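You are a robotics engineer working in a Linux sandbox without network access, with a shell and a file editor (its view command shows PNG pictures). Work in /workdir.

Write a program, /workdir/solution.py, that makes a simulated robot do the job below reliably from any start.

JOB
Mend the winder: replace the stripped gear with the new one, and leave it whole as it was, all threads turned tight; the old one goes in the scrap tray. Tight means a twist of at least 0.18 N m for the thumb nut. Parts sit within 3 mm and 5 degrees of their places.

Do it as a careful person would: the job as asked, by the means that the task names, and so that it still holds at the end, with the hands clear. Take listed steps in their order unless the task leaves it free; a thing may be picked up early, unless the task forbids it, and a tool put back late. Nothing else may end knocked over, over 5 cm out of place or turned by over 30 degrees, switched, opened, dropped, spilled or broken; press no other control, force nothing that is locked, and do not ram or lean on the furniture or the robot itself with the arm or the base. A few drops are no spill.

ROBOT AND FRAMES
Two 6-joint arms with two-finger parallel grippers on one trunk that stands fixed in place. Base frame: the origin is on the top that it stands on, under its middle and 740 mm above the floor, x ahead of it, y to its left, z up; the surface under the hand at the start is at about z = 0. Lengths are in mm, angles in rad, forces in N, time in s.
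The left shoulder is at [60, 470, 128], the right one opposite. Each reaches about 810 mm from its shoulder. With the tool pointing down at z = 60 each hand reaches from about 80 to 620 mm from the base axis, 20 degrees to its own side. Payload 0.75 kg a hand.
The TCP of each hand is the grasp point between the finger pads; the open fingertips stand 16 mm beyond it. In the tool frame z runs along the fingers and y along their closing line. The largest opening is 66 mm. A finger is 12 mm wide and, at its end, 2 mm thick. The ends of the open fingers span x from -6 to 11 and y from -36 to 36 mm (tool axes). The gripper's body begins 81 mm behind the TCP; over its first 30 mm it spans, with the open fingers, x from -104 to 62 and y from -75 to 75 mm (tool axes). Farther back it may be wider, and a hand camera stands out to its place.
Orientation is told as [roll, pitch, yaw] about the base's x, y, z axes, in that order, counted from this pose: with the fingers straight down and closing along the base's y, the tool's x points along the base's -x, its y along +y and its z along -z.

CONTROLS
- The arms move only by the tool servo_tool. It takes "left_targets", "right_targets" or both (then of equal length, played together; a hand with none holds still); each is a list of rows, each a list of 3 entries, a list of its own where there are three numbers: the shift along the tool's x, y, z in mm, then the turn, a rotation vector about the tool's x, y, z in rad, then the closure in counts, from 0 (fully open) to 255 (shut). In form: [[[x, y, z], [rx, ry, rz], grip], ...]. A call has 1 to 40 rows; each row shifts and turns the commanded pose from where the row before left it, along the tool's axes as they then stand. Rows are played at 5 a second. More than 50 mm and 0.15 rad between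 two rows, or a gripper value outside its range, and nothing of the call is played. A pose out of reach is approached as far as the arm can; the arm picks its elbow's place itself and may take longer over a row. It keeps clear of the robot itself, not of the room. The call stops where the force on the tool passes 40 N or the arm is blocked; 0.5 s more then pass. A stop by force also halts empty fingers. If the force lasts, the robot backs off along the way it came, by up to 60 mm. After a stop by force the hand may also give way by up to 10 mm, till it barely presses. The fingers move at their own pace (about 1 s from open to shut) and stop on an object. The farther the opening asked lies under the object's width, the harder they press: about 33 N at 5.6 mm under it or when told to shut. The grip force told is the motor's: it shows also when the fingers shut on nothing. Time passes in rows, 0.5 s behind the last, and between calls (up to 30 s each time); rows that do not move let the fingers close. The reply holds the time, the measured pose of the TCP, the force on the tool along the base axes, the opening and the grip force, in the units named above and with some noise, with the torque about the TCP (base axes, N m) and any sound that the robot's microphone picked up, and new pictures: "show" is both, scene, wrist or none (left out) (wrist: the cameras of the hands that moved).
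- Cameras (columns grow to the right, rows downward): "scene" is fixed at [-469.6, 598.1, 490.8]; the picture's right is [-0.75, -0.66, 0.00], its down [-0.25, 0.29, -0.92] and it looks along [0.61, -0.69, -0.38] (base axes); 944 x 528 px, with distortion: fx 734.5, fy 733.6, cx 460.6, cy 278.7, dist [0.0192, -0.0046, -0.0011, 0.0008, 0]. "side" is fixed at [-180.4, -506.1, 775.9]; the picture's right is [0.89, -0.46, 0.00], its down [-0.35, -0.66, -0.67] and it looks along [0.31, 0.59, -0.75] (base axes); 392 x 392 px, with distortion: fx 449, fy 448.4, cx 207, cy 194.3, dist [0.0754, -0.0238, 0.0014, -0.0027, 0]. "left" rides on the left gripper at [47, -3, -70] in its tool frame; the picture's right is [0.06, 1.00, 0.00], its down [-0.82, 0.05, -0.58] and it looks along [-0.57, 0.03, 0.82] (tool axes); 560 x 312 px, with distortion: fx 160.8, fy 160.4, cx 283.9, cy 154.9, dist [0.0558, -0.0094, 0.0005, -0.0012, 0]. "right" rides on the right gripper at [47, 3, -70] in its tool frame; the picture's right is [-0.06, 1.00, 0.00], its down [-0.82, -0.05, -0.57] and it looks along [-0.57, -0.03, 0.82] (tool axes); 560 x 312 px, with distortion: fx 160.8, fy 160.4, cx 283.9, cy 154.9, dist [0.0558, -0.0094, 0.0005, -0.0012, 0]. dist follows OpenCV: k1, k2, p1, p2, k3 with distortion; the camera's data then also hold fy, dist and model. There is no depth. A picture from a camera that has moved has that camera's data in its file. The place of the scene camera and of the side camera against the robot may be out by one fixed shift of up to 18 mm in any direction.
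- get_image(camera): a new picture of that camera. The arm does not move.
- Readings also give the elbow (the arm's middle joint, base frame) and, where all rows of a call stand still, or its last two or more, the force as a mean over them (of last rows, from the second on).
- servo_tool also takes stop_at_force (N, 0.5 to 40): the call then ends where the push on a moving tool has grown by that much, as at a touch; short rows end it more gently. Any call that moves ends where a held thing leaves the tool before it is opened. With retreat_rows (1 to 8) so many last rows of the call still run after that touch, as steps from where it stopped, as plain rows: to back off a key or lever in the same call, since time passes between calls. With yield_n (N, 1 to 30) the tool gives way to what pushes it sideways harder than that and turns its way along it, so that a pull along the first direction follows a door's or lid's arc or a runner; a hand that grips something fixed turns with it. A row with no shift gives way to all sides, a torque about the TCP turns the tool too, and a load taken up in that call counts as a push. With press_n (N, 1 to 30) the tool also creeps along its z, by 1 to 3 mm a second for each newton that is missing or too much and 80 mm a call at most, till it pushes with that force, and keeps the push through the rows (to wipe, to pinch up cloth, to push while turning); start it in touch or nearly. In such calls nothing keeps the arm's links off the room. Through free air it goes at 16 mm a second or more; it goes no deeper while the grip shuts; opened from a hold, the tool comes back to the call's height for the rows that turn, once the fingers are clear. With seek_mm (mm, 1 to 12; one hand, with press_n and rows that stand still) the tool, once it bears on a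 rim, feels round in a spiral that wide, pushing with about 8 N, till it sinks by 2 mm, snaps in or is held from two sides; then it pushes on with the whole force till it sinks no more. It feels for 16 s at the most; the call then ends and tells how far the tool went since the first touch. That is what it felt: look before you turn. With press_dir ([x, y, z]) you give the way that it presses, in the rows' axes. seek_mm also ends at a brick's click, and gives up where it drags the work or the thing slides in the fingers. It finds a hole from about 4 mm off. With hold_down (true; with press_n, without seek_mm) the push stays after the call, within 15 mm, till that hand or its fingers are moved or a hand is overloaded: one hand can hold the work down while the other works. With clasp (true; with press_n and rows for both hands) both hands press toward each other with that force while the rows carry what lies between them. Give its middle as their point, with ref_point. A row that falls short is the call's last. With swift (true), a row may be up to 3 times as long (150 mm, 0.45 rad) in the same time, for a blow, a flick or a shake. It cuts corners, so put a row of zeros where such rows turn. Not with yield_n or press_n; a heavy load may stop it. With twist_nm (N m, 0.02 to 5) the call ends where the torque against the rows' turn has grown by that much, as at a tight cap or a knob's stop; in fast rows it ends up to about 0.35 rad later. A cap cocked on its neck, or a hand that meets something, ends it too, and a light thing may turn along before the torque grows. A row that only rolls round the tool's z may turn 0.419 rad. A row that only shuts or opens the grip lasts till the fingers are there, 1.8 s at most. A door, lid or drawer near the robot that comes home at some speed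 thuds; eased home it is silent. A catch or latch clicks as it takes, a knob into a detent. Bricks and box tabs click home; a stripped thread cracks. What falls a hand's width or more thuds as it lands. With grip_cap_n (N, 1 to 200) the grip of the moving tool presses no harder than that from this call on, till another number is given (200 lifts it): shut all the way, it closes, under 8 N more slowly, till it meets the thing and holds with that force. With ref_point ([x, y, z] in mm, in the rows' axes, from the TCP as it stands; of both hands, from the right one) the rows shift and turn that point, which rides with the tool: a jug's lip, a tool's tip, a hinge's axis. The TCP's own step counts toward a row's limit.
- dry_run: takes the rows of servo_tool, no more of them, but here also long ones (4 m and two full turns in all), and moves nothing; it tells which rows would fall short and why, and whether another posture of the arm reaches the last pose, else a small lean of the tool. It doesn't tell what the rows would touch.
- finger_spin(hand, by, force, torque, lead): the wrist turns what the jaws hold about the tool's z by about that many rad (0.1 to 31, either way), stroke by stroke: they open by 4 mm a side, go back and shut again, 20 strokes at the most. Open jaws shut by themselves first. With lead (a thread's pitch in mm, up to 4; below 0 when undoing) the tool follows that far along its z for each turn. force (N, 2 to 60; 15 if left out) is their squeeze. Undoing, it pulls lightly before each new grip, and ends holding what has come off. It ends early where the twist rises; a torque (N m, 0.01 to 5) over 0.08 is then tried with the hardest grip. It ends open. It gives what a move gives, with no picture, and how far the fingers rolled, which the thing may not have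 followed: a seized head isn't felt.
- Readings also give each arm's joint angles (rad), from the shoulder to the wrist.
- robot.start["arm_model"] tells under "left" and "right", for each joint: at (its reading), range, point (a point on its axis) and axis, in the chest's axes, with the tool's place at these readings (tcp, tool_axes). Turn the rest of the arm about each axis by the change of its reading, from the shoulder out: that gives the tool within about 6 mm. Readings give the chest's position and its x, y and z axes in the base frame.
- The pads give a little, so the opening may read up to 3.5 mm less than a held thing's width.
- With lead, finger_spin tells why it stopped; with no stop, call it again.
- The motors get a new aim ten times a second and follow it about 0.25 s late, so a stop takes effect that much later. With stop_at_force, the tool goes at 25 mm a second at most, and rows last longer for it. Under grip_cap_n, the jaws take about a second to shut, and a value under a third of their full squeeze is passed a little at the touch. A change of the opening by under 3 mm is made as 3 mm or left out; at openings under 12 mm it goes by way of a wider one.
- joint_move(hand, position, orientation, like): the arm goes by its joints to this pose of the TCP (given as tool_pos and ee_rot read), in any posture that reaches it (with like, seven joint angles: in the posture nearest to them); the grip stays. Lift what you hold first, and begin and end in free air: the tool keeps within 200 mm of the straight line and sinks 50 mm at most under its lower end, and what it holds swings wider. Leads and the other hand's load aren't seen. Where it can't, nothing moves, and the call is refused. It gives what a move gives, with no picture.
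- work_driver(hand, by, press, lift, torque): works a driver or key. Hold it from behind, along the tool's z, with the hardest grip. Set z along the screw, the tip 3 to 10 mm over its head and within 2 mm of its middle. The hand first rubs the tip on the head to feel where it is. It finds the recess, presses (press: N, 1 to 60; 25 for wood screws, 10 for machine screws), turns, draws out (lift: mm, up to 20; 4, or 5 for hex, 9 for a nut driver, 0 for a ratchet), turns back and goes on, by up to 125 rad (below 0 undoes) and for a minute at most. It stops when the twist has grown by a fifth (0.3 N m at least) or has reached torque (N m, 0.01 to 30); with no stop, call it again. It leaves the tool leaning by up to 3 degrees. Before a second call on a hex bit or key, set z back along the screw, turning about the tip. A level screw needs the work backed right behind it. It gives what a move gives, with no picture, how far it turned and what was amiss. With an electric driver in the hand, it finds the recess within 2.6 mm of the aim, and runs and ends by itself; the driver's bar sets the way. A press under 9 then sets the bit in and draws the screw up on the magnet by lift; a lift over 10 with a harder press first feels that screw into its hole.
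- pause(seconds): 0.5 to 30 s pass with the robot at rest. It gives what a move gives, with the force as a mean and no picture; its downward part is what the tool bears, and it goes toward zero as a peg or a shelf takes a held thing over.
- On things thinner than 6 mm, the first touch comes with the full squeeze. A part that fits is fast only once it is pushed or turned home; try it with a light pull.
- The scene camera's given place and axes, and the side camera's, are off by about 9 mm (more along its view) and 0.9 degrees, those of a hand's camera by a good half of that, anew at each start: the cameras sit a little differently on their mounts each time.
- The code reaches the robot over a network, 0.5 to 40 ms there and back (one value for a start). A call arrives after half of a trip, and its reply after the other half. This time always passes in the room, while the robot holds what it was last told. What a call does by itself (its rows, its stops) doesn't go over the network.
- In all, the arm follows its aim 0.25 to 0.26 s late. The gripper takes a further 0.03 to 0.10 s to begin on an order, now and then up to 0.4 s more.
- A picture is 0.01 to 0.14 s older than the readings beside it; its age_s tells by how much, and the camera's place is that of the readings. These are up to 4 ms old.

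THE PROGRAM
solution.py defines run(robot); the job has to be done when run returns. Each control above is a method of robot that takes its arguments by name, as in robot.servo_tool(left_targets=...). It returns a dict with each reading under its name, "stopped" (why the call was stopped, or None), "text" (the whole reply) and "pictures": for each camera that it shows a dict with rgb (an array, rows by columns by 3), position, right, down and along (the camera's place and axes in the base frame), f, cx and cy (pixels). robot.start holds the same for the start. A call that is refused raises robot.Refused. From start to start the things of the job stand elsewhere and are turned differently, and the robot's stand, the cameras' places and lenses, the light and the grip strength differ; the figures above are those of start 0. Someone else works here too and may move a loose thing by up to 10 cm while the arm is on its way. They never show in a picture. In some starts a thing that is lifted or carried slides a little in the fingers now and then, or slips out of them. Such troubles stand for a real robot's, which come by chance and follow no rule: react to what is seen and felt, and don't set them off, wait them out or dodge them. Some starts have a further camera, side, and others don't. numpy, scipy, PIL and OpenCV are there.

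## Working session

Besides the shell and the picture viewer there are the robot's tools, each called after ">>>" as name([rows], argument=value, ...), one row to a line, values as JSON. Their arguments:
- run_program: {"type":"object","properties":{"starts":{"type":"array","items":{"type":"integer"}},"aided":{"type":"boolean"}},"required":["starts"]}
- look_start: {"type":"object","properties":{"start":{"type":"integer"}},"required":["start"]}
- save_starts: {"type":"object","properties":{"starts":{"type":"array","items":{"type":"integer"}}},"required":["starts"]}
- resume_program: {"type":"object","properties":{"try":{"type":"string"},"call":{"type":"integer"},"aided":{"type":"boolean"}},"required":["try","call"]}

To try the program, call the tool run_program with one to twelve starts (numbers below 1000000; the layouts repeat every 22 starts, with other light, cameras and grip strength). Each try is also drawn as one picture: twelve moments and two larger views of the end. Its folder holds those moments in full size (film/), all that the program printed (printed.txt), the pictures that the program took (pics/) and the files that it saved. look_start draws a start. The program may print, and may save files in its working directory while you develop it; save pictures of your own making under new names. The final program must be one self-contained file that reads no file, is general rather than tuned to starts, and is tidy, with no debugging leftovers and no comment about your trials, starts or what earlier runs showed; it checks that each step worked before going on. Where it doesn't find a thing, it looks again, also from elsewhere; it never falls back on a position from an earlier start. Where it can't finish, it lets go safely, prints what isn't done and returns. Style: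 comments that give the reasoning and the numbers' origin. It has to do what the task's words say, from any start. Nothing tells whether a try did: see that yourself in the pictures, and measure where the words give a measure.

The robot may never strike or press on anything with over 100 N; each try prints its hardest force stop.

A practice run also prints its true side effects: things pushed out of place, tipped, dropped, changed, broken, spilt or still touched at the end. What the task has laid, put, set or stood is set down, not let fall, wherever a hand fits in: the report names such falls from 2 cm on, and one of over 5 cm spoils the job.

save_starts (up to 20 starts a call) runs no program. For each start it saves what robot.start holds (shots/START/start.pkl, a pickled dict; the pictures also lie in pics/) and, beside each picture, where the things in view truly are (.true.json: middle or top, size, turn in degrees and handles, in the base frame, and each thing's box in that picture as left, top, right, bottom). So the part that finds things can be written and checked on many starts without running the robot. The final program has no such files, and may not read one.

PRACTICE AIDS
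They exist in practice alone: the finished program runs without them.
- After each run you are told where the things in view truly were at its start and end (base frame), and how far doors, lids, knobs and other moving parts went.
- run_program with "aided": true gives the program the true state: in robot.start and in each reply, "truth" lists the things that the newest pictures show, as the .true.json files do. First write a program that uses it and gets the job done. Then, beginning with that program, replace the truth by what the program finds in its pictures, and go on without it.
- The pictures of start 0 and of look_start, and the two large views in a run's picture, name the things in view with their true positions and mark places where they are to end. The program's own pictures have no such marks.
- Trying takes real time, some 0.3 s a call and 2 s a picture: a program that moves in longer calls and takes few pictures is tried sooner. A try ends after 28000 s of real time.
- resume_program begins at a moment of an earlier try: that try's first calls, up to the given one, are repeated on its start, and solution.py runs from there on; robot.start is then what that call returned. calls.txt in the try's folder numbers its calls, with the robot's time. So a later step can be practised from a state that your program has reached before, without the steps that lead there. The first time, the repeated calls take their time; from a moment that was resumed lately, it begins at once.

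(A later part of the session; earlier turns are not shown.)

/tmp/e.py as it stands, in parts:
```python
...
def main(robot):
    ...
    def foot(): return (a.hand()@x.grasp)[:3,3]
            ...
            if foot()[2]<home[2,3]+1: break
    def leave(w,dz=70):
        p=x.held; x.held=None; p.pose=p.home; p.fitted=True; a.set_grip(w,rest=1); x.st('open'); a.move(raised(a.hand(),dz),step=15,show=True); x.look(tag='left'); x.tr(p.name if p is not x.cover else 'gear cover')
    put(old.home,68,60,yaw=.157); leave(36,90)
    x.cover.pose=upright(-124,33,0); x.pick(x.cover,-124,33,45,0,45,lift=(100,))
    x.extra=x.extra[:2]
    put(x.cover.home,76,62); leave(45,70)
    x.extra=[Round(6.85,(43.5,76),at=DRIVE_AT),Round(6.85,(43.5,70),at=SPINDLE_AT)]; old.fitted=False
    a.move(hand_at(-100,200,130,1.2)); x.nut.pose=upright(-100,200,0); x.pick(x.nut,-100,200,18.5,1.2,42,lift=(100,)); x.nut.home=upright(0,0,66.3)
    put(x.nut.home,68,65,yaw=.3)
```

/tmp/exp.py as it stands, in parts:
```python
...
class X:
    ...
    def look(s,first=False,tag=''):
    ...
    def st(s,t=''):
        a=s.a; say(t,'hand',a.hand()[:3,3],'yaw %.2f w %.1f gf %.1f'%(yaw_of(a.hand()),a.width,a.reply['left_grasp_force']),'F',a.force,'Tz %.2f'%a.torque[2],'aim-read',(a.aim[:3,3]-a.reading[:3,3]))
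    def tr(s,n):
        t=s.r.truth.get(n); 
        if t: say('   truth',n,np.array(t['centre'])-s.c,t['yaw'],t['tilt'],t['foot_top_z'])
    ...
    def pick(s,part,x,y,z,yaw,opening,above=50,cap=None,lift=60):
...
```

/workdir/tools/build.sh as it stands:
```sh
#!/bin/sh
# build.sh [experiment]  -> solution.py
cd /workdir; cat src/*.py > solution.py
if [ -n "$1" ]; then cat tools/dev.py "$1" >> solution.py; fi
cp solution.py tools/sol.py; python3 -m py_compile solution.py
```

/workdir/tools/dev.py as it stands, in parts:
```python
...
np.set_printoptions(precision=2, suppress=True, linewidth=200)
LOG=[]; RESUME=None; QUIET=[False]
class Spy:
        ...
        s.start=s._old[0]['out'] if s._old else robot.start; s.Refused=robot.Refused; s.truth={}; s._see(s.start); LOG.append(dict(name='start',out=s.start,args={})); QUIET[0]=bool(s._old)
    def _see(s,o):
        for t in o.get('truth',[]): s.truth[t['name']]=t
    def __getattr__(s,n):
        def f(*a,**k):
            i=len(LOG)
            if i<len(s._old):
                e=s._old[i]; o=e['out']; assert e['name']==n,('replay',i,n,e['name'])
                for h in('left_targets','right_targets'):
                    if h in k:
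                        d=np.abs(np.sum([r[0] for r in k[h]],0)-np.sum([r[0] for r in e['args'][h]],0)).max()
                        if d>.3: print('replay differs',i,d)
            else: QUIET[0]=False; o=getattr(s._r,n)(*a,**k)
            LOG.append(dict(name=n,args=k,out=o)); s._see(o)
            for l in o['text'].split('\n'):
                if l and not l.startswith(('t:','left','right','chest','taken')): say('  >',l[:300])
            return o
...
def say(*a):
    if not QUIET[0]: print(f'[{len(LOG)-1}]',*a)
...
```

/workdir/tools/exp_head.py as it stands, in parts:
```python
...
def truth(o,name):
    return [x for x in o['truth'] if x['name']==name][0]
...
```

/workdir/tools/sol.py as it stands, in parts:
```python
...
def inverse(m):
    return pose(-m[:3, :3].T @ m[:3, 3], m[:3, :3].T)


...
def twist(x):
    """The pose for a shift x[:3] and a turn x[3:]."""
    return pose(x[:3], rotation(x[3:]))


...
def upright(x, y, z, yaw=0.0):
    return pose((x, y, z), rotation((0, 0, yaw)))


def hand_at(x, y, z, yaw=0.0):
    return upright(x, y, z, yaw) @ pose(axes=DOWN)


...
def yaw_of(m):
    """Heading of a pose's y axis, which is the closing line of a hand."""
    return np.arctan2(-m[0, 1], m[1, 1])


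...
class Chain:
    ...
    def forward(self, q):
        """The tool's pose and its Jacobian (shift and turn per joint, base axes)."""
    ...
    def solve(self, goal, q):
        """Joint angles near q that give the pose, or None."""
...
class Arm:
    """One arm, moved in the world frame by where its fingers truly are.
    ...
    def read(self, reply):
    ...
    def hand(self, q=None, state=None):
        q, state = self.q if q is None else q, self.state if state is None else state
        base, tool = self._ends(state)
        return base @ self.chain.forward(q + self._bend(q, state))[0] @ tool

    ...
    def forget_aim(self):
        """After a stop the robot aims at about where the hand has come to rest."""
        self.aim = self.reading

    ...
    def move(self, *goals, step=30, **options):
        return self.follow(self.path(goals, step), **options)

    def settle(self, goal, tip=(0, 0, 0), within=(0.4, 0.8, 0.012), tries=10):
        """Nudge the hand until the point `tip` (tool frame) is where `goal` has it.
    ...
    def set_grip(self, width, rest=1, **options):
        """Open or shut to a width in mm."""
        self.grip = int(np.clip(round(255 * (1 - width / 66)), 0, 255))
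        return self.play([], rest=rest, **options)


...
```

```bash
cd /workdir; cat runs/011*/printed.txt | head -42 | cut -c1-170; tail -1 runs/011*/calls.txt
```

```text
[214] look over match 0.72 n 97 hand [ -0.7    5.25 120.43] moved [-0.18  0.28 -0.11] tilt [ 0.12 -0.15]
[215] look entry match 0.80 n 108 hand [ 0.15  3.49 98.19] moved [-0.12  0.13 -0.06] tilt [0.   0.14]
[216] foot [-0.38 -0.11 71.75]
[217] foot [-0.11  0.78 58.8 ] [ 0.5 -2.2  6.1]
[218]   > the left tool went since the first touch: [-1.1, 0.7, -0.3]
[218] foot [-0.04  0.47 17.3 ] [ 19.2 -24.    8.8] [0.28 0.38 0.14]
[218]    truth stripped gear [ 0.  0. 29.] -79.0 2 [17.0, 41.0]
[219] open hand [-2.98  8.03 43.37] yaw 1.38 w 34.0 gf 0.0 F [ 13.5 -16.3  10. ] Tz 0.04 aim-read [ 3.  -3.3  1.8]
[220] look left match 0.78 n 284 hand [-13.79  12.33 131.23] moved [ 0.   -0.15  0.09] tilt [-1.16 -0.42]
[220]    truth stripped gear [ 0.  0. 29.] -54.0 0 [18.0, 40.0]
[221] look above match 0.86 n 232 hand [-133.09   38.76   95.24] moved [0.2  0.17 0.18] tilt [1.13 0.98]
[222] look near match 0.82 n 227 hand [-131.17   35.96   62.89] moved [-0.27 -0.07  0.01] tilt [0.42 0.47]
[230] look at match 0.79 n 206 hand [-121.2    32.54   44.32] moved [-0.1  -0.02 -0.16] tilt [-0.59 -0.21]
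[230] open hand [-121.2    32.54   44.32] yaw -0.00 w 45.6 gf 0.1 F [ 1.6 -2.4 -1.3] Tz 0.05 aim-read [ 12.28 -10.71   8.51]
[231] shut hand [-121.22   32.36   44.5 ] yaw -0.01 w 27.2 gf 32.7 F [0.8 4.  0.1] Tz 0.00 aim-read [ 12.28 -10.51   8.31]
[231] look shut match 0.77 n 127 hand [-121.11   32.41   44.49] moved [ 0.1   0.06 -0.01] tilt [-0.59 -0.34]
[232] lifted hand [-119.99   33.75  144.77] yaw 0.00 w 27.2 gf 33.0 F [ 0.1 -0.4 -9.6] Tz -0.04 aim-read [11.83 -7.34 16.68]
[232] look lift match 0.75 n 44 hand [-119.82   33.72  144.98] moved [0.15 0.02 0.21] tilt [0.3  0.22]
[233] look over match 0.96 n 49 hand [  6.31   2.46 142.04] moved [0.22 0.19 0.41] tilt [ 0.31 -0.4 ]
[234] look entry match 0.87 n 46 hand [  1.14  -0.88 121.36] moved [0.42 0.05 0.23] tilt [-0.17 -0.39]
[237] foot [-0.25  0.25 79.14]
[238] foot [ 0.14  2.16 61.75] [ 1.  -0.4  4.8]
[239]   > the left tool went since the first touch: [-1.2, 0.4, 0.2]
[239] foot [ 0.84  1.38 17.18] [-2.7  9.9  7.6] [-0.53 -0.35 -0.04]
[239]    truth gear cover [-1. 16. 37.] -89.0 0 [16.0, 59.0]
[240] open hand [ 1.5  -0.91 61.9 ] yaw 0.01 w 44.6 gf 0.1 F [-1.4  2.8  7.3] Tz 0.04 aim-read [ 1.4  2.5 -0.1]
[241] look left match 0.67 n 376 hand [ 11.55  -5.84 129.47] moved [-0.18 -1.07 -0.69] tilt [-2.28 -1.7 ]
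[241]    truth gear cover [ 0. 16. 37.] -89.0 0 [16.0, 59.0]
[243] look above match 0.89 n 101 hand [-94.97 198.57  73.77] moved [-0.29 -0.54  0.57] tilt [-0.24 -0.7 ]
[244] look near match 0.82 n 54 hand [-96.81 200.21  36.48] moved [-0.08 -0.01  0.01] tilt [-0.45  0.  ]
[253] look at match 0.83 n 31 hand [-98.61 203.28  18.39] moved [ 0.01  0.1  -0.04] tilt [0.26 0.05]
[253] open hand [-98.61 203.28  18.39] yaw 1.20 w 42.2 gf 0.1 F [-2.4  3.  -5.5] Tz 0.12 aim-read [ 4.77 -3.96  3.99]
[254] shut hand [-97.99 203.18  18.69] yaw 1.20 w 25.6 gf 32.7 F [-1.5 -2.3  0.6] Tz -0.04 aim-read [ 4.17 -3.86  3.69]
[254] look shut match 0.84 n 31 hand [-98.02 203.33  18.63] moved [-0.03  0.14 -0.06] tilt [0.26 0.05]
[255] lifted hand [-96.22 200.11 120.93] yaw 1.20 w 25.6 gf 33.1 F [ 0.5 -2.8 -9.3] Tz 0.00 aim-read [ 1.68 -2.65  7.94]
[255] look lift match 0.87 n 129 hand [-96.16 199.92 120.76] moved [ 0.02 -0.23 -0.08] tilt [-0.89 -0.27]
[255]    truth thumb nut [-97. 196. 108.] -48.0 1 [102.0, 115.0]
[256] look over match 0.78 n 219 hand [  3.13   4.29 104.23] moved [-0.24  0.74 -0.33] tilt [0.6  0.44]
[257] look entry match 0.79 n 201 hand [-0.26  2.9  86.35] moved [ 0.22  0.09 -0.08] tilt [0.48 0.13]
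[261] foot [-0.11  0.53 68.8 ]
[262] foot [-0.77 -0.44 65.59] [-1.6 -0.3 10.2]
[263]   > the left tool went since the first touch: [-0.5, -0.6, -1.6]
263 569.8 s servo_tool
```

```bash
cd /workdir; cat > tools/lib.py <<'EOF'
import sys,glob,pickle,numpy as np
exec(''.join(open(f).read() for f in sorted(glob.glob('/workdir/src/*.py'))))
np.set_printoptions(precision=2, suppress=True, linewidth=200)
def loadlog(r): return pickle.load(open(glob.glob('/workdir/runs/%s*/log.pkl'%r)[0],'rb'))
EOF
cat > tools/k1.py <<'EOF'
from lib import *
class R: pass
for run,n in (('010',187),('004_start13',999),('004_start7',999)):
    L=loadlog(run); r=R(); r.start=L[0]['out']; a=Arm(r,'left'); E=[];Tq=[];Q=[];G=[]
    for e in L[1:n]:
        if e['name']!='servo_tool': continue
        for row in e['args']['left_targets']: a.aim=a.aim@twist(np.r_[row[0],row[1]])
        a.read(e['out']); qa=a.chain.solve(a.aim,a.q); J=a.chain.forward(a.q)[1]
        if qa is None: continue
        E.append(qa-a.q); Tq.append(J[:3].T@a.force/1000+J[3:].T@a.torque); G.append(J[2]/400)
    E,Tq,G=map(np.array,(E,Tq,G))
    for j in range(6):
        A=np.c_[E[:,j],np.ones(len(E)),G[:,j]*(j in(1,2))]; c=np.linalg.lstsq(A,Tq[:,j],rcond=None)[0]; res=Tq[:,j]-A@c
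        print(run,j,c,'res %.3f Nm = %.2f mrad'%(res.std(),1000*res.std()/abs(c[0])),'range',np.percentile(E[:,j]*1000,[5,95]),np.percentile(Tq[:,j],[5,95]))
print(a.chain.axes,a.chain.points,a.chain.tool,a.chain.limits)
EOF
cd tools; python3 k1.py
```

```text
010 0 [-36.83   0.07   0.  ] res 0.325 Nm = 8.83 mrad range [-2.45  4.73] [-0.53  0.57]
010 1 [-90.64  -1.77  -0.68] res 1.680 Nm = 18.54 mrad range [-40.84   9.25] [-2.62  3.36]
010 2 [-137.15   -5.95   -9.79] res 2.499 Nm = 18.22 mrad range [-6.09 20.15] [-4.17  5.31]
010 3 [-8.92  0.08  0.  ] res 0.141 Nm = 15.79 mrad range [ 3.08 14.55] [-0.23  0.25]
010 4 [-7.12 -0.23  0.  ] res 1.473 Nm = 206.99 mrad range [-22.56   3.91] [-2.58  2.77]
010 5 [-4.5 -0.   0. ] res 0.041 Nm = 9.20 mrad range [-7.62 13.23] [-0.1   0.08]
004_start13 0 [-43.18  -0.19   0.  ] res 0.336 Nm = 7.79 mrad range [-7.54 -0.44] [-0.57  0.53]
004_start13 1 [24.38 -1.82 -2.44] res 1.668 Nm = 68.42 mrad range [-35.87  11.84] [-1.86  3.25]
004_start13 2 [-410.98   32.97   44.3 ] res 2.806 Nm = 6.83 mrad range [-13.8   12.45] [-5.9   6.06]
004_start13 3 [-15.41   0.15   0.  ] res 0.158 Nm = 10.24 mrad range [ 5.55 13.26] [-0.22  0.29]
004_start13 4 [267.33   0.48   0.  ] res 2.491 Nm = 9.32 mrad range [-11.69   6.84] [-4.13  4.04]
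004_start13 5 [-6.77 -0.03  0.  ] res 0.034 Nm = 5.04 mrad range [-10.21   1.9 ] [-0.08  0.05]
004_start7 0 [-54.24  -0.08   0.  ] res 0.213 Nm = 3.93 mrad range [-7.54  4.01] [-0.33  0.52]
004_start7 1 [-12.36  -4.82  -6.01] res 0.984 Nm = 79.56 mrad range [-28.99   7.32] [-1.68  2.18]
004_start7 2 [-414.61  -14.8   -20.12] res 1.599 Nm = 3.86 mrad range [-10.92  10.47] [-4.4   4.66]
004_start7 3 [3.83 0.   0.  ] res 0.182 Nm = 47.44 mrad range [0.49 6.3 ] [-0.25  0.34]
004_start7 4 [119.91  -0.01   0.  ] res 1.790 Nm = 14.93 mrad range [-7.39  7.53] [-2.59  2.53]
004_start7 5 [-5.01 -0.01  0.  ] res 0.034 Nm = 6.77 mrad range [-9.59  1.4 ] [-0.06  0.05]
[[ 0.    0.   -1.  ]
 [ 0.47  0.88  0.  ]
 [ 0.47  0.88  0.  ]
 [-0.81  0.43 -0.39]
 [ 0.47  0.88  0.  ]
 [ 0.   -0.    1.  ]] [[ 60.1 469.8  80. ]
 [ 60.1 469.8 128. ]
 [ 15.3 493.6 429.7]
 [177.8 407.4 508.2]
 [259.1 364.4 547.5]
 [258.6 364.7 442.7]] [[ -1.   -0.   -0.  258.4]
 [ -0.    1.    0.  365.1]
 [  0.    0.   -1.  347.7]
 [  0.    0.    0.    1. ]] [[-3.05  3.05]
 [-1.82  1.22]
 [ 0.03  3.11]
 [-3.05  3.05]
 [-1.83  2.2 ]
 [-3.05  3.05]]
```

```bash
cd /workdir; sed -i "s/^RESUME=.*/RESUME=('011_start5',263)/" /tmp/e.py; cat >> /tmp/e.py <<'EOF'
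    def sync():
        o=robot.joint_move(hand='left',position=a.reply['left_tool_pos'],orientation=a.reply['left_ee_rot'],like=a.reply['left_joint angles']); a.read(o); a.forget_aim(); x.st('sync')
        a.band=np.array([[-6, 3], [-24, 7], [-8, 8], [-1, 8], [-6, 5], [-6, 1]]) / 1000
    sync(); x.tr('thumb nut')
    def roll(d,step=.3,**k):
        n=int(abs(d)/step)+1; rows=[[[0,0,0],[0,0,d/n],a.grip]]*n; o=robot.servo_tool(left_targets=rows,**k); a.read(o)
        if o['stopped']: a.forget_aim()
        else: a.aim=a.aim@twist([0,0,0,0,0,d])
        return o['stopped']
    z=a.hand()[2,3]
    for k in range(18):
        a.move(hand_at(0,0,z-1,yaw_of(a.hand())),learn=False); 
        s=roll(yaw_of(a.hand())+1.5,twist_nm=.25,show='wrist'); x.st('turned'); x.tr('thumb nut')
        if s: break
        z=robot.truth['thumb nut']['foot_top_z'][0]+18
        a.set_grip(38,rest=0); roll(-3,step=.4); a.settle(hand_at(0,0,z,1.5),within=(1,1.5,.02),tries=2); a.set_grip(0,rest=0)
    for k in range(6):
        roll(.03); x.st('more')
    for k in range(3):
        roll(.2,show='wrist'); x.st('more'); x.tr('thumb nut')
    roll(-.05); a.set_grip(38)
EOF
cat tools/x_head.py /tmp/e.py > /tmp/exp.py; tools/build.sh /tmp/exp.py
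```

```text
(no output)
```

>>> resume_program(try="011_start5", call=263, aided=true)

```text
start 5: the program ran to its end; ended at 738 s after 102 calls; force stops 56, the hardest at 67 N; side effects: none; picture: runs/012_start5/film.png
truly, at the start (base frame, mm): drive gear middle [235.0, 160.0, 47.0], turned -90.0 degrees; cone gear middle [235.0, 55.0, 44.0], turned -90.0 degrees; new gear middle [307.0, -101.0, 11.0], turned -74.0 degrees; gear cover middle [235.0, 115.0, 37.0], turned -90.0 degrees; thumb nut middle [235.0, 100.0, 65.0], turned -90.0 degrees; crank middle [235.0, 181.0, 88.0], turned -90.0 degrees; yarn cone middle [235.0, 55.0, 99.0], turned -90.0 degrees; winder scrap top [230.0, 390.0, 4.0], turned -90.0 degrees; scrap tray middle [230.0, 390.0, 11.0], turned -90.0 degrees; leaflet middle [535.0, 228.0, 133.0], turned -79.0 degrees; yarn cake middle [565.0, -405.0, 30.0], turned -180.0 degrees; yarn cake middle [600.0, -510.0, 30.0], turned -180.0 degrees
truly, at the end (base frame, mm): drive gear middle [235.0, 160.0, 47.0], turned -68.0 degrees; cone gear middle [235.0, 55.0, 44.0], turned -65.0 degrees; new gear middle [307.0, -101.0, 11.0], turned -74.0 degrees; gear cover middle [235.0, 115.0, 37.0], turned -90.0 degrees; thumb nut middle [137.0, 297.0, 6.0], turned -42.0 degrees; crank middle [234.0, 295.0, 20.0], turned -90.0 degrees; yarn cone middle [131.0, -50.0, 41.0], turned -90.0 degrees; stripped gear middle [235.0, 100.0, 29.0], turned -54.0 degrees; winder scrap top [230.0, 390.0, 4.0], turned -90.0 degrees; scrap tray middle [230.0, 390.0, 11.0], turned -90.0 degrees; leaflet middle [535.0, 228.0, 133.0], turned -79.0 degrees; yarn cake middle [565.0, -405.0, 30.0], turned -180.0 degrees; yarn cake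 middle [600.0, -510.0, 30.0], turned -180.0 degrees
he commanded pose is now the measured one
[351]   > stops so far: 54, the hardest at 67 N
[351] turned hand [-50.95 -36.77  47.05] yaw -1.50 w 0.0 gf 0.0 F [ 0.8 -2.4  1.3] Tz 0.05 aim-read [-3.9 -0.3  0.2]
[351]    truth thumb nut [-98. 197.   6.] -42.0 0 [0.0, 12.0]
[352]   > stops so far: 54, the hardest at 67 N
[353]   > stops so far: 55, the hardest at 67 N
[353]   > stopped in row 3 (left hand): the force on the tool passed its limit at 46 N (the readings are from after the stop); the commanded pose is now the measured one
[354]   > stops so far: 56, the hardest at 67 N
[354]   > stopped in row 3 (left hand): the force on the tool passed its limit at 42 N (the readings are from after the stop); the commanded pose is now the measured one
[355]   > stops so far: 56, the hardest at 67 N
[355] more hand [-66.9  -43.    52.46] yaw 1.36 w 0.0 gf 25.9 F [-2.5  6.4 -1.3] Tz 0.04 aim-read [ 0.   0.  -0.1]
[356]   > stops so far: 56, the hardest at 67 N
[356] more hand [-66.91 -42.89  52.52] yaw 1.33 w 0.0 gf 25.8 F [-3.4  7.  -2.8] Tz 0.03 aim-read [ 0.  -0.1 -0.2]
[357]   > stops so far: 56, the hardest at 67 N
[357] more hand [-66.45 -43.09  52.54] yaw 1.31 w 0.0 gf 25.2 F [-0.5  0.7  0.7] Tz 0.07 aim-read [-0.4  0.1 -0.2]
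[358]   > stops so far: 56, the hardest at 67 N
[358] more hand [-66.3  -43.09  52.64] yaw 1.27 w 0.0 gf 25.8 F [-3.5  6.4 -2.1] Tz 0.02 aim-read [-0.5  0.1 -0.3]
[359]   > stops so far: 56, the hardest at 67 N
[359] more hand [-66.27 -43.11  52.64] yaw 1.24 w 0.0 gf 26.2 F [-1.4  2.6 -1.3] Tz 0.01 aim-read [-0.5  0.1 -0.3]
[360]   > stops so far: 56, the hardest at 67 N
[360] more hand [-66.37 -43.3   52.72] yaw 1.21 w 0.0 gf 25.8 F [-1.9  2.7 -2.1] Tz 0.03 aim-read [-0.4  0.3 -0.4]
[361]   > stops so far: 56, the hardest at 67 N
[361] more hand [-65.94 -43.28  52.72] yaw 1.02 w 0.0 gf 25.5 F [0.7 0.1 1. ] Tz -0.02 aim-read [-0.6  0.2 -0.4]
[361]    truth thumb nut [-98. 197.   6.] -42.0 0 [0.0, 12.0]
[362]   > stops so far: 56, the hardest at 67 N
[362] more hand [-65.73 -43.4   52.72] yaw 0.82 w 0.0 gf 26.2 F [ 0.1 -1.   0.4] Tz 0.06 aim-read [-0.6  0.2 -0.4]
[362]    truth thumb nut [-98. 197.   6.] -42.0 0 [0.0, 12.0]
[363]   > stops so far: 56, the hardest at 67 N
[363] more hand [-65.44 -43.67  52.74] yaw 0.63 w 0.0 gf 25.4 F [-2.3  6.  -0.3] Tz 0.03 aim-read [-0.7  0.3 -0.4]
[363]    truth thumb nut [-98. 197.   6.] -42.0 0 [0.0, 12.0]
[364]   > stops so far: 56, the hardest at 67 N
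[365]   > stops so far: 56, the hardest at 67 N
```

```bash
cd /workdir; cat runs/012*/printed.txt | head -16 | cut -c1-170; tail -1 runs/012*/calls.txt
```

```text
[264]   > stops so far: 2, the hardest at 45 N
[264]   > stopped (left hand): the force on the tool passed its limit at 40 N (the readings are from after the stop); the commanded pose is now the measured one
[264] sync hand [-59.89  85.84  27.82] yaw 1.43 w 0.0 gf 25.1 F [  3.9 -11.7  -1. ] Tz 0.08 aim-read [0. 0. 0.]
[264]    truth thumb nut [-98. 197.   6.] -42.0 0 [0.0, 12.0]
[265]   > stops so far: 3, the hardest at 45 N
[265]   > stopped in row 4 (left hand): the force on the tool passed its limit at 40 N (the readings are from after the stop); the commanded pose is now the measured one
[266]   > stops so far: 3, the hardest at 45 N
[266] turned hand [-60.39  79.77  27.64] yaw -1.49 w 0.0 gf 24.8 F [ 0.2  0.3 -1.3] Tz 0.03 aim-read [ 1.6 -3.8  1.1]
[266]    truth thumb nut [-98. 197.   6.] -42.0 0 [0.0, 12.0]
[267]   > stops so far: 3, the hardest at 45 N
[268]   > stops so far: 4, the hardest at 67 N
[268]   > stopped in row 4 (left hand): the force on the tool passed its limit at 67 N (the readings are from after the stop); the commanded pose is now the measured one
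[269]   > stops so far: 5, the hardest at 67 N
[269]   > stopped in row 4 (left hand): the force on the tool passed its limit at 64 N (the readings are from after the stop); the commanded pose is now the measured one
[270]   > stops so far: 6, the hardest at 67 N
[270]   > stopped in row 5 (left hand): the force on the tool passed its limit at 52 N (the readings are from after the stop); the commanded pose is now the measured one
365 738.2 s servo_tool
```

```bash
cd /workdir; sed -n '250,266p' runs/012*/calls.txt | tr '\n' ';'; echo; sed -n '250,266p' runs/011*/calls.txt | tr '\n' ';'; python3 - <<'EOF'
import pickle
L=pickle.load(open('/workdir/runs/012_start5/log.pkl','rb'))
for i in(261,262,263,264): o=L[i]['out']; print(i,o['t'],o['left_tool_pos'],o['left_ee_rot'],o['left_gripper_width'],L[i]['args'] if i==264 else '')
print(L[264]['out']['text'])
EOF
ls runs/012_start5 runs/012_start5/film
```

```text
250 535.5 s servo_tool;251 537.1 s servo_tool;252 538.0 s servo_tool;253 538.0 s get_image;254 539.4 s servo_tool;255 541.9 s servo_tool;256 544.2 s servo_tool;257 545.8 s servo_tool;258 546.8 s servo_tool;259 547.7 s servo_tool;260 548.6 s servo_tool;261 549.6 s servo_tool;262 550.7 s servo_tool;263 563.2 s servo_tool;264 567.9 s joint_move;265 569.2 s servo_tool;266 572.6 s servo_tool;
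250 535.5 s servo_tool;251 537.1 s servo_tool;252 538.0 s servo_tool;253 538.0 s get_image;254 539.4 s servo_tool;255 543.2 s servo_tool;256 546.2 s servo_tool;257 547.7 s servo_tool;258 548.7 s servo_tool;259 549.6 s servo_tool;260 550.7 s servo_tool;261 551.7 s servo_tool;262 552.8 s servo_tool;263 569.8 s servo_tool;261 551.7 [242.1, 107.2, 86.3] [-0.028, -0.065, 1.506] 25.6 
262 552.8 [241.3, 106.4, 83.0] [-0.03, -0.056, 1.505] 25.2 
263 569.8 [241.2, 105.8, 81.3] [-0.065, -0.046, 1.489] 24.8 
264 567.9 [182.3, 189.9, 27.5] [0.049, -0.14, 1.412] 0.0 {'hand': 'left', 'position': [241.2, 105.8, 81.3], 'orientation': [-0.065, -0.046, 1.489], 'like': [1.148, 0.258, 0.0, 1.733, -0.086, 1.159, 2.669]}
t: 567.9
left_tool_pos: [182.3, 189.9, 27.5]
left_ee_rot: [0.049, -0.14, 1.412]
left_ft_force: [3.9, -11.7, -1.0]
left_ft_torque: [0.15, 0.13, 0.08]
left_gripper_width: 0.0
left_grasp_force: 25.1
left_joint angles: [1.178, 0.148, 0.0, 2.112, -0.037, 1.026, 2.615]
left_elbow: [100.1, 375.1, 416.0]
right_tool_pos: [300.0, -470.2, 325.9]
right_ee_rot: [0.0, 0.009, 0.0]
right_ft_force: [0.1, 1.3, 0.7]
right_ft_torque: [0.02, 0.0, -0.02]
right_gripper_width: 66.0
right_grasp_force: 0.1
right_joint angles: [0.0, -0.337, 0.0, 1.587, 0.0, 1.902, -0.002]
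right_elbow: [16.9, -470.0, 430.9]
chest position: [0.1, -0.1, 128.0]
chest axes: [[1.0, -0.0001, 0.0], [0.0001, 1.0, 0.0], [0.0, 0.0, 1.0]]
stops so far: 2, the hardest at 45 N
stopped (left hand): the force on the tool passed its limit at 40 N (the readings are from after the stop); the commanded pose is now the measured one
runs/012_start5:
calls.txt
film
film.png
log.pkl
pics
printed.txt
solution.py

runs/012_start5/film:
00_439s.png
01_469s.png
02_495s.png
03_523s.png
04_551s.png
05_583s.png
06_583s.png
07_615s.png
08_647s.png
09_682s.png
10_718s.png
11_738s.png
```

View /workdir/runs/012_start5/film.png

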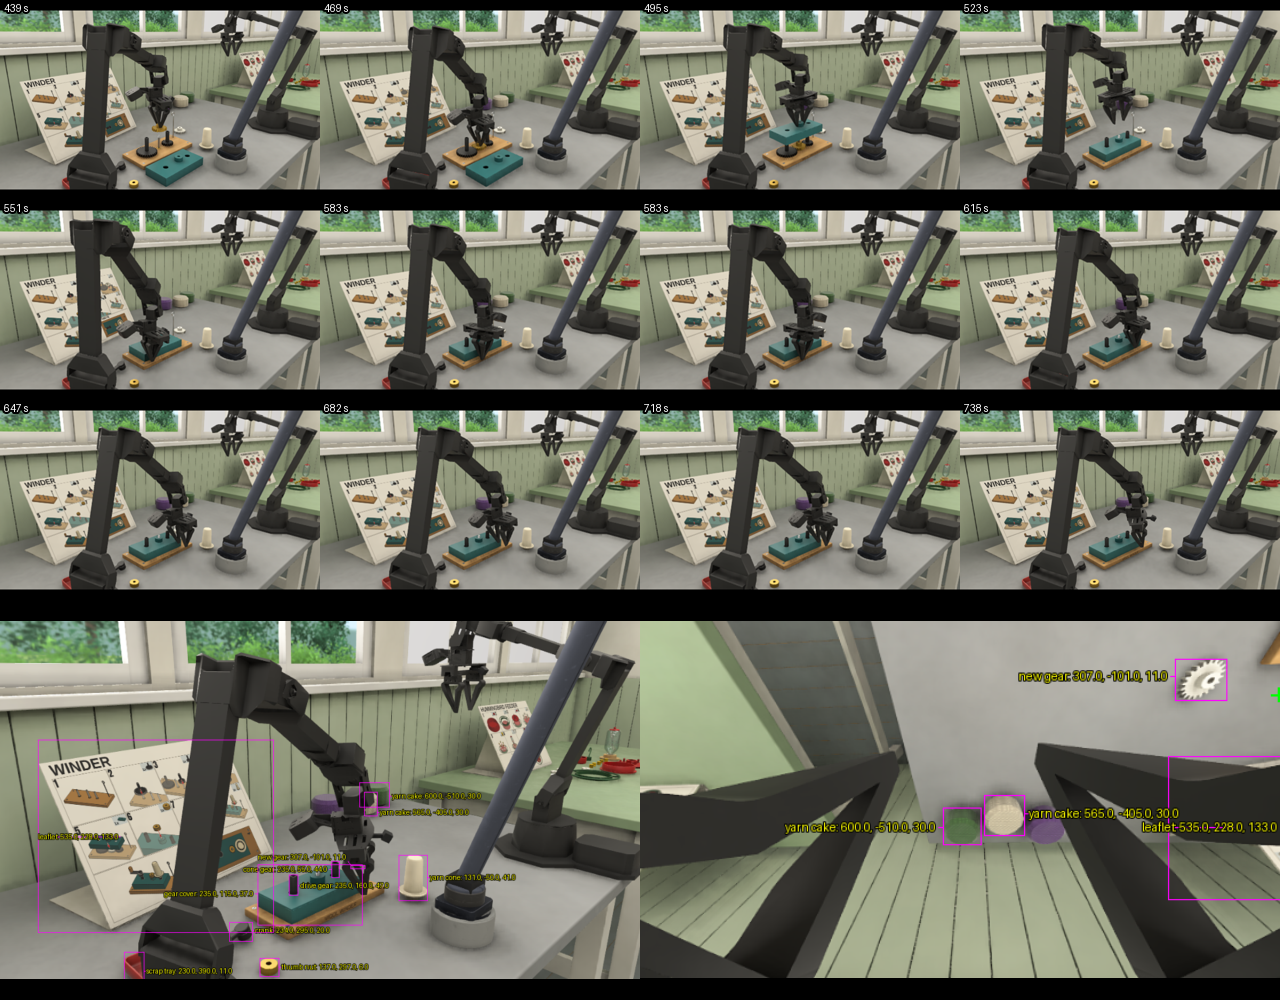

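```bash
cd /workdir; python3 - <<'EOF'
s=open('tools/dev.py').read()
s=s.replace("    def _see(s,o):","""        if s._old and hasattr(robot,'start'):
            last=[e['out'] for e in s._old if 'left_tool_pos' in e['out']][-1]
            if 'left_tool_pos' in robot.start: assert np.abs(np.subtract(last['left_tool_pos'],robot.start['left_tool_pos'])).max()<1.5,('diverged',last['left_tool_pos'],robot.start['left_tool_pos'])
    def _see(s,o):""")
s=s.replace("('t:','left','right','chest','taken')","('t:','left','right','chest','taken','stops so far')")
s=s.replace("            return o\n","            if GUARD and not QUIET[0] and 'passed its limit' in str(o.get('stopped')): raise RuntimeError('force stop')\n            return o\n").replace("QUIET=[False]","QUIET=[False]; GUARD=True")
open('tools/dev.py','w').write(s)
s=open('/tmp/e.py').read().replace("RESUME=('011_start5',263)","RESUME=('011_start5',242)")
i=s.index("    a.move(hand_at(-100,200,130,1.2));"); j=s.index("    def sync"); k=s.index("    sync(); x.tr"); l=s.index("    def roll"); m=s.index("    z=a.hand()[2,3]\n    for k in range(18)")
s=s[:i]+s[j:k]+s[l:m]+'''    a.move(hand_at(-100,200,130,1.2)); sync()
    x.nut.pose=upright(-100,200,0); x.pick(x.nut,-100,200,18,1.2,42,lift=(100,)); assert a.width>20
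    g=lambda z:upright(0,0,z,.3)@inverse(x.grasp)
    a.move(g(95),show=True); x.look(tag='over'); a.move(g(72),step=8,show=True); x.look(tag='entry'); a.settle(g(72),tip=x.grasp[:3,3],within=(.6,2,.015),tries=4); say('foot',foot())
    a.move(g(63),step=4,learn=False); say('foot',foot(),a.force); x.tr('thumb nut'); say(a.band*1000)
    for k in range(18):
        s=roll(yaw_of(a.hand())+1.5,twist_nm=.25,show='wrist'); x.st('turned'); x.tr('thumb nut')
        if s: break
        z=robot.truth['thumb nut']['foot_top_z'][0]+18; assert 70<z<90
        a.set_grip(38,rest=0); roll(-3,step=.4); a.settle(hand_at(0,0,z,1.5),within=(1,1.5,.02),tries=2); a.set_grip(0,rest=0)
    for k in range(6):
        roll(.03); x.st('more')
    for k in range(3):
        roll(.2,show='wrist'); x.st('more'); x.tr('thumb nut')
    roll(-.05); a.set_grip(38)
'''
open('/tmp/e.py','w').write(s)
EOF
cat tools/x_head.py /tmp/e.py > /tmp/exp.py; tools/build.sh /tmp/exp.py
```

```text
(no output)
```

>>> resume_program(try="011_start5", call=242, aided=true)

```text
start 5: the program ran to its end; ended at 629 s after 60 calls; force stops 0; side effects: none; picture: runs/013_start5/film.png
truly, at the start (base frame, mm): drive gear middle [235.0, 160.0, 47.0], turned -90.0 degrees; cone gear middle [235.0, 55.0, 44.0], turned -90.0 degrees; new gear middle [307.0, -101.0, 11.0], turned -74.0 degrees; gear cover middle [235.0, 115.0, 37.0], turned -90.0 degrees; thumb nut middle [235.0, 100.0, 65.0], turned -90.0 degrees; crank middle [235.0, 181.0, 88.0], turned -90.0 degrees; yarn cone middle [235.0, 55.0, 99.0], turned -90.0 degrees; winder scrap top [230.0, 390.0, 4.0], turned -90.0 degrees; scrap tray middle [230.0, 390.0, 11.0], turned -90.0 degrees; leaflet middle [535.0, 228.0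, 133.0], turned -79.0 degrees; yarn cake middle [565.0, -405.0, 30.0], turned -180.0 degrees; yarn cake middle [600.0, -510.0, 30.0], turned -180.0 degrees
truly, at the end (base frame, mm): drive gear middle [235.0, 160.0, 47.0], turned -90.0 degrees; cone gear middle [235.0, 55.0, 44.0], turned -90.0 degrees; new gear middle [307.0, -101.0, 11.0], turned -74.0 degrees; gear cover middle [235.0, 116.0, 37.0], turned -89.0 degrees; thumb nut middle [235.0, 100.0, 64.0], turned -33.0 degrees; crank middle [234.0, 295.0, 20.0], turned -90.0 degrees; yarn cone middle [131.0, -50.0, 41.0], turned -90.0 degrees; stripped gear middle [235.0, 100.0, 29.0], turned -54.0 degrees; winder scrap top [230.0, 390.0, 4.0], turned -90.0 degrees; scrap tray middle [230.0, 390.0, 11.0], turned -90.0 degrees; leaflet middle [535.0, 228.0, 133.0], turned -79.0 degrees; yarn cake middle [565.0, -405.0, 30.0], turned -180.0 degrees; yarn cake middle [600.0, -510.0, 30.0], turned -180.0 degrees
  2.2 -8. ] Tz -0.01 aim-read [ 0.45 -4.37 17.57]
[277]    truth thumb nut [ 0.  0. 68.] -125.0 0 [62.0, 74.0]
[279] turned hand [ 0.14  0.42 79.07] yaw -1.48 w 25.0 gf 32.7 F [ 1.3 -1.  -5.1] Tz 0.00 aim-read [ 0.55 -4.07 16.57]
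[279]    truth thumb nut [ 0.  0. 67.] 64.0 0 [61.0, 73.0]
[281] turned hand [ 0.35  0.42 79.29] yaw -1.48 w 25.8 gf 32.7 F [ 1.6 -1.3 -3.8] Tz 0.08 aim-read [ 0.35 -4.07 16.37]
[281]    truth thumb nut [ 0.  0. 67.] -105.0 0 [61.0, 73.0]
[283] turned hand [ 0.44  1.11 79.88] yaw -1.48 w 24.8 gf 33.1 F [ 3.7 -5.5 -1.2] Tz 0.13 aim-read [ 0.25 -4.77 15.77]
[283]    truth thumb nut [ 0.  0. 66.] 91.0 0 [60.0, 72.0]
[286] turned hand [ 0.31  0.91 78.63] yaw -1.49 w 25.2 gf 33.1 F [-7.6 14.   2.7] Tz 0.05 aim-read [ 1.46 -2.76  1.95]
[286]    truth thumb nut [ 0.  0. 66.] -78.0 0 [60.0, 72.0]
[288] turned hand [ 0.44  0.02 76.11] yaw -1.48 w 25.8 gf 32.8 F [-6.  10.3  0.6] Tz 0.04 aim-read [ 1.36 -1.86  4.45]
[288]    truth thumb nut [ 0.  0. 65.] 113.0 0 [59.0, 71.0]
[291]   > stopped in row 11 (left hand): the torque grew by the amount asked; the commanded pose is now the measured one
[291] turned hand [ 0.01  1.4  77.6 ] yaw -1.24 w 25.0 gf 33.3 F [ 3.  -4.3  3.3] Tz -0.17 aim-read [0. 0. 0.]
[291]    truth thumb nut [ 0.  0. 64.] -32.0 0 [58.0, 70.0]
[292] more hand [ 0.11  1.3  77.6 ] yaw -1.23 w 24.8 gf 32.6 F [-2.5  4.4  0.3] Tz 0.25 aim-read [-0.1  0.1  0. ]
[293] more hand [ 0.11  1.3  77.6 ] yaw -1.25 w 24.8 gf 32.9 F [-2.1  1.9  0. ] Tz 0.45 aim-read [-0.1  0.1  0. ]
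[294] more hand [ 0.12  1.28 77.61] yaw -1.27 w 24.8 gf 33.2 F [-1.1  1.3  0. ] Tz 0.48 aim-read [-0.1  0.1  0. ]
[295] more hand [ 0.12  1.37 77.62] yaw -1.30 w 25.0 gf 32.1 F [-2.4  0.7  0.3] Tz 0.51 aim-read [-0.1  0.   0. ]
[296] more hand [ 0.11  1.56 77.62] yaw -1.33 w 25.2 gf 32.8 F [-2.3  0.   2.7] Tz 0.50 aim-read [-0.1 -0.2  0. ]
[297] more hand [ 0.1   1.75 77.61] yaw -1.36 w 25.2 gf 32.9 F [-4.2  5.4  0.9] Tz 0.49 aim-read [-0.1 -0.4  0. ]
[298] more hand [ 0.71  3.43 77.31] yaw -1.57 w 25.4 gf 32.8 F [-1.3  2.6  8.5] Tz 0.37 aim-read [-0.8 -2.1  0.2]
[298]    truth thumb nut [ 0.  0. 64.] -33.0 0 [58.0, 70.0]
[299] more hand [ 1.55  5.2  77.46] yaw -1.75 w 24.4 gf 33.3 F [-3.7 10.7  5.9] Tz 0.56 aim-read [-1.7 -3.9  0. ]
[299]    truth thumb nut [ 0.  0. 64.] -33.0 0 [58.0, 70.0]
[300] more hand [ 3.83  8.14 77.2 ] yaw -1.98 w 22.0 gf 32.9 F [1.9 6.  7.6] Tz 0.07 aim-read [-4.1 -6.8  0.1]
[300]    truth thumb nut [ 0.  0. 64.] -33.0 0 [58.0, 70.0]
```

```bash
cd /workdir; cat runs/013*/printed.txt | head -26 | cut -c1-170; tail -1 runs/013*/calls.txt
```

```text
[243] sync hand [-94.71 196.72 138.64] yaw 1.20 w 45.2 gf 0.2 F [-1.9  1.8  0.1] Tz 0.02 aim-read [0. 0. 0.]
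[244] look above match 0.93 n 84 hand [-100.58  201.99   69.08] moved [-0.33 -0.51  0.56] tilt [0.07 0.06]
[245] look near match 0.84 n 46 hand [-99.7  203.01  32.78] moved [ 0.01  0.2  -0.03] tilt [-0.09  0.25]
[248] look at match 0.87 n 34 hand [-98.58 203.15  18.03] moved [-0.02  0.34 -0.15] tilt [-0.31 -0.06]
[248] open hand [-98.58 203.15  18.03] yaw 1.20 w 42.2 gf 0.1 F [ 0.9 -8.3 -8.5] Tz 0.09 aim-read [ 1.59 -2.29  4.7 ]
[249] shut hand [-98.25 202.95  18.35] yaw 1.20 w 25.6 gf 33.1 F [ 3.3 -8.9 -0.2] Tz 0.01 aim-read [ 1.29 -2.09  4.4 ]
[249] look shut match 0.86 n 34 hand [-98.23 202.78  18.38] moved [ 0.01 -0.17  0.04] tilt [-0.45 -0.08]
[250] lifted hand [-98.3  203.68 117.5 ] yaw 1.20 w 25.6 gf 32.7 F [  0.7  -3.3 -10.5] Tz -0.06 aim-read [ 0.49 -2.08  7.49]
[250] look lift match 0.90 n 118 hand [-98.27 203.21 117.7 ] moved [ 0.01 -0.48  0.28] tilt [-0.22 -0.23]
[250]    truth thumb nut [-99. 200. 105.] -48.0 0 [99.0, 111.0]
[251] look over match 0.70 n 200 hand [  0.42   5.95 109.98] moved [-0.31 -0.32 -0.33] tilt [0.15 0.37]
[252] look entry match 0.82 n 196 hand [ 0.66  4.42 88.57] moved [ 0.15 -0.06  0.15] tilt [ 0.18 -0.15]
[256] foot [-0.68  0.96 71.02]
[257] foot [-0.88 -1.35 65.38] [ 2.8 -6.1 15.5]
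[257]    truth thumb nut [ 0.  0. 72.] -22.0 0 [66.0, 78.0]
[257] [[ -5.84   2.5 ]
 [-31.65  -3.18]
 [-13.78   4.29]
 [ -1.91   2.86]
 [ -7.24   2.09]
 [ -4.9    5.96]]
[258] turned hand [ 0.5  -0.62 83.03] yaw -1.49 w 24.6 gf 32.8 F [-0.4 -5.9  6.9] Tz 0.01 aim-read [ 1.4   3.52 -1.38]
[258]    truth thumb nut [ 0.  0. 71.] 167.0 0 [65.0, 77.0]
[262] turned hand [ 0.13  1.36 83.73] yaw -1.49 w 25.4 gf 33.2 F [-2.1  3.5  6.1] Tz 0.09 aim-read [ 0.5  -2.42  1.18]
[262]    truth thumb nut [ 0.  0. 71.] -3.0 0 [65.0, 77.0]
[264] turned hand [ 0.48  0.27 82.36] yaw -1.47 w 25.8 gf 32.8 F [-2.7  4.4  2.3] Tz 0.12 aim-read [ 0.2  -1.32  2.58]
302 628.8 s servo_tool
```

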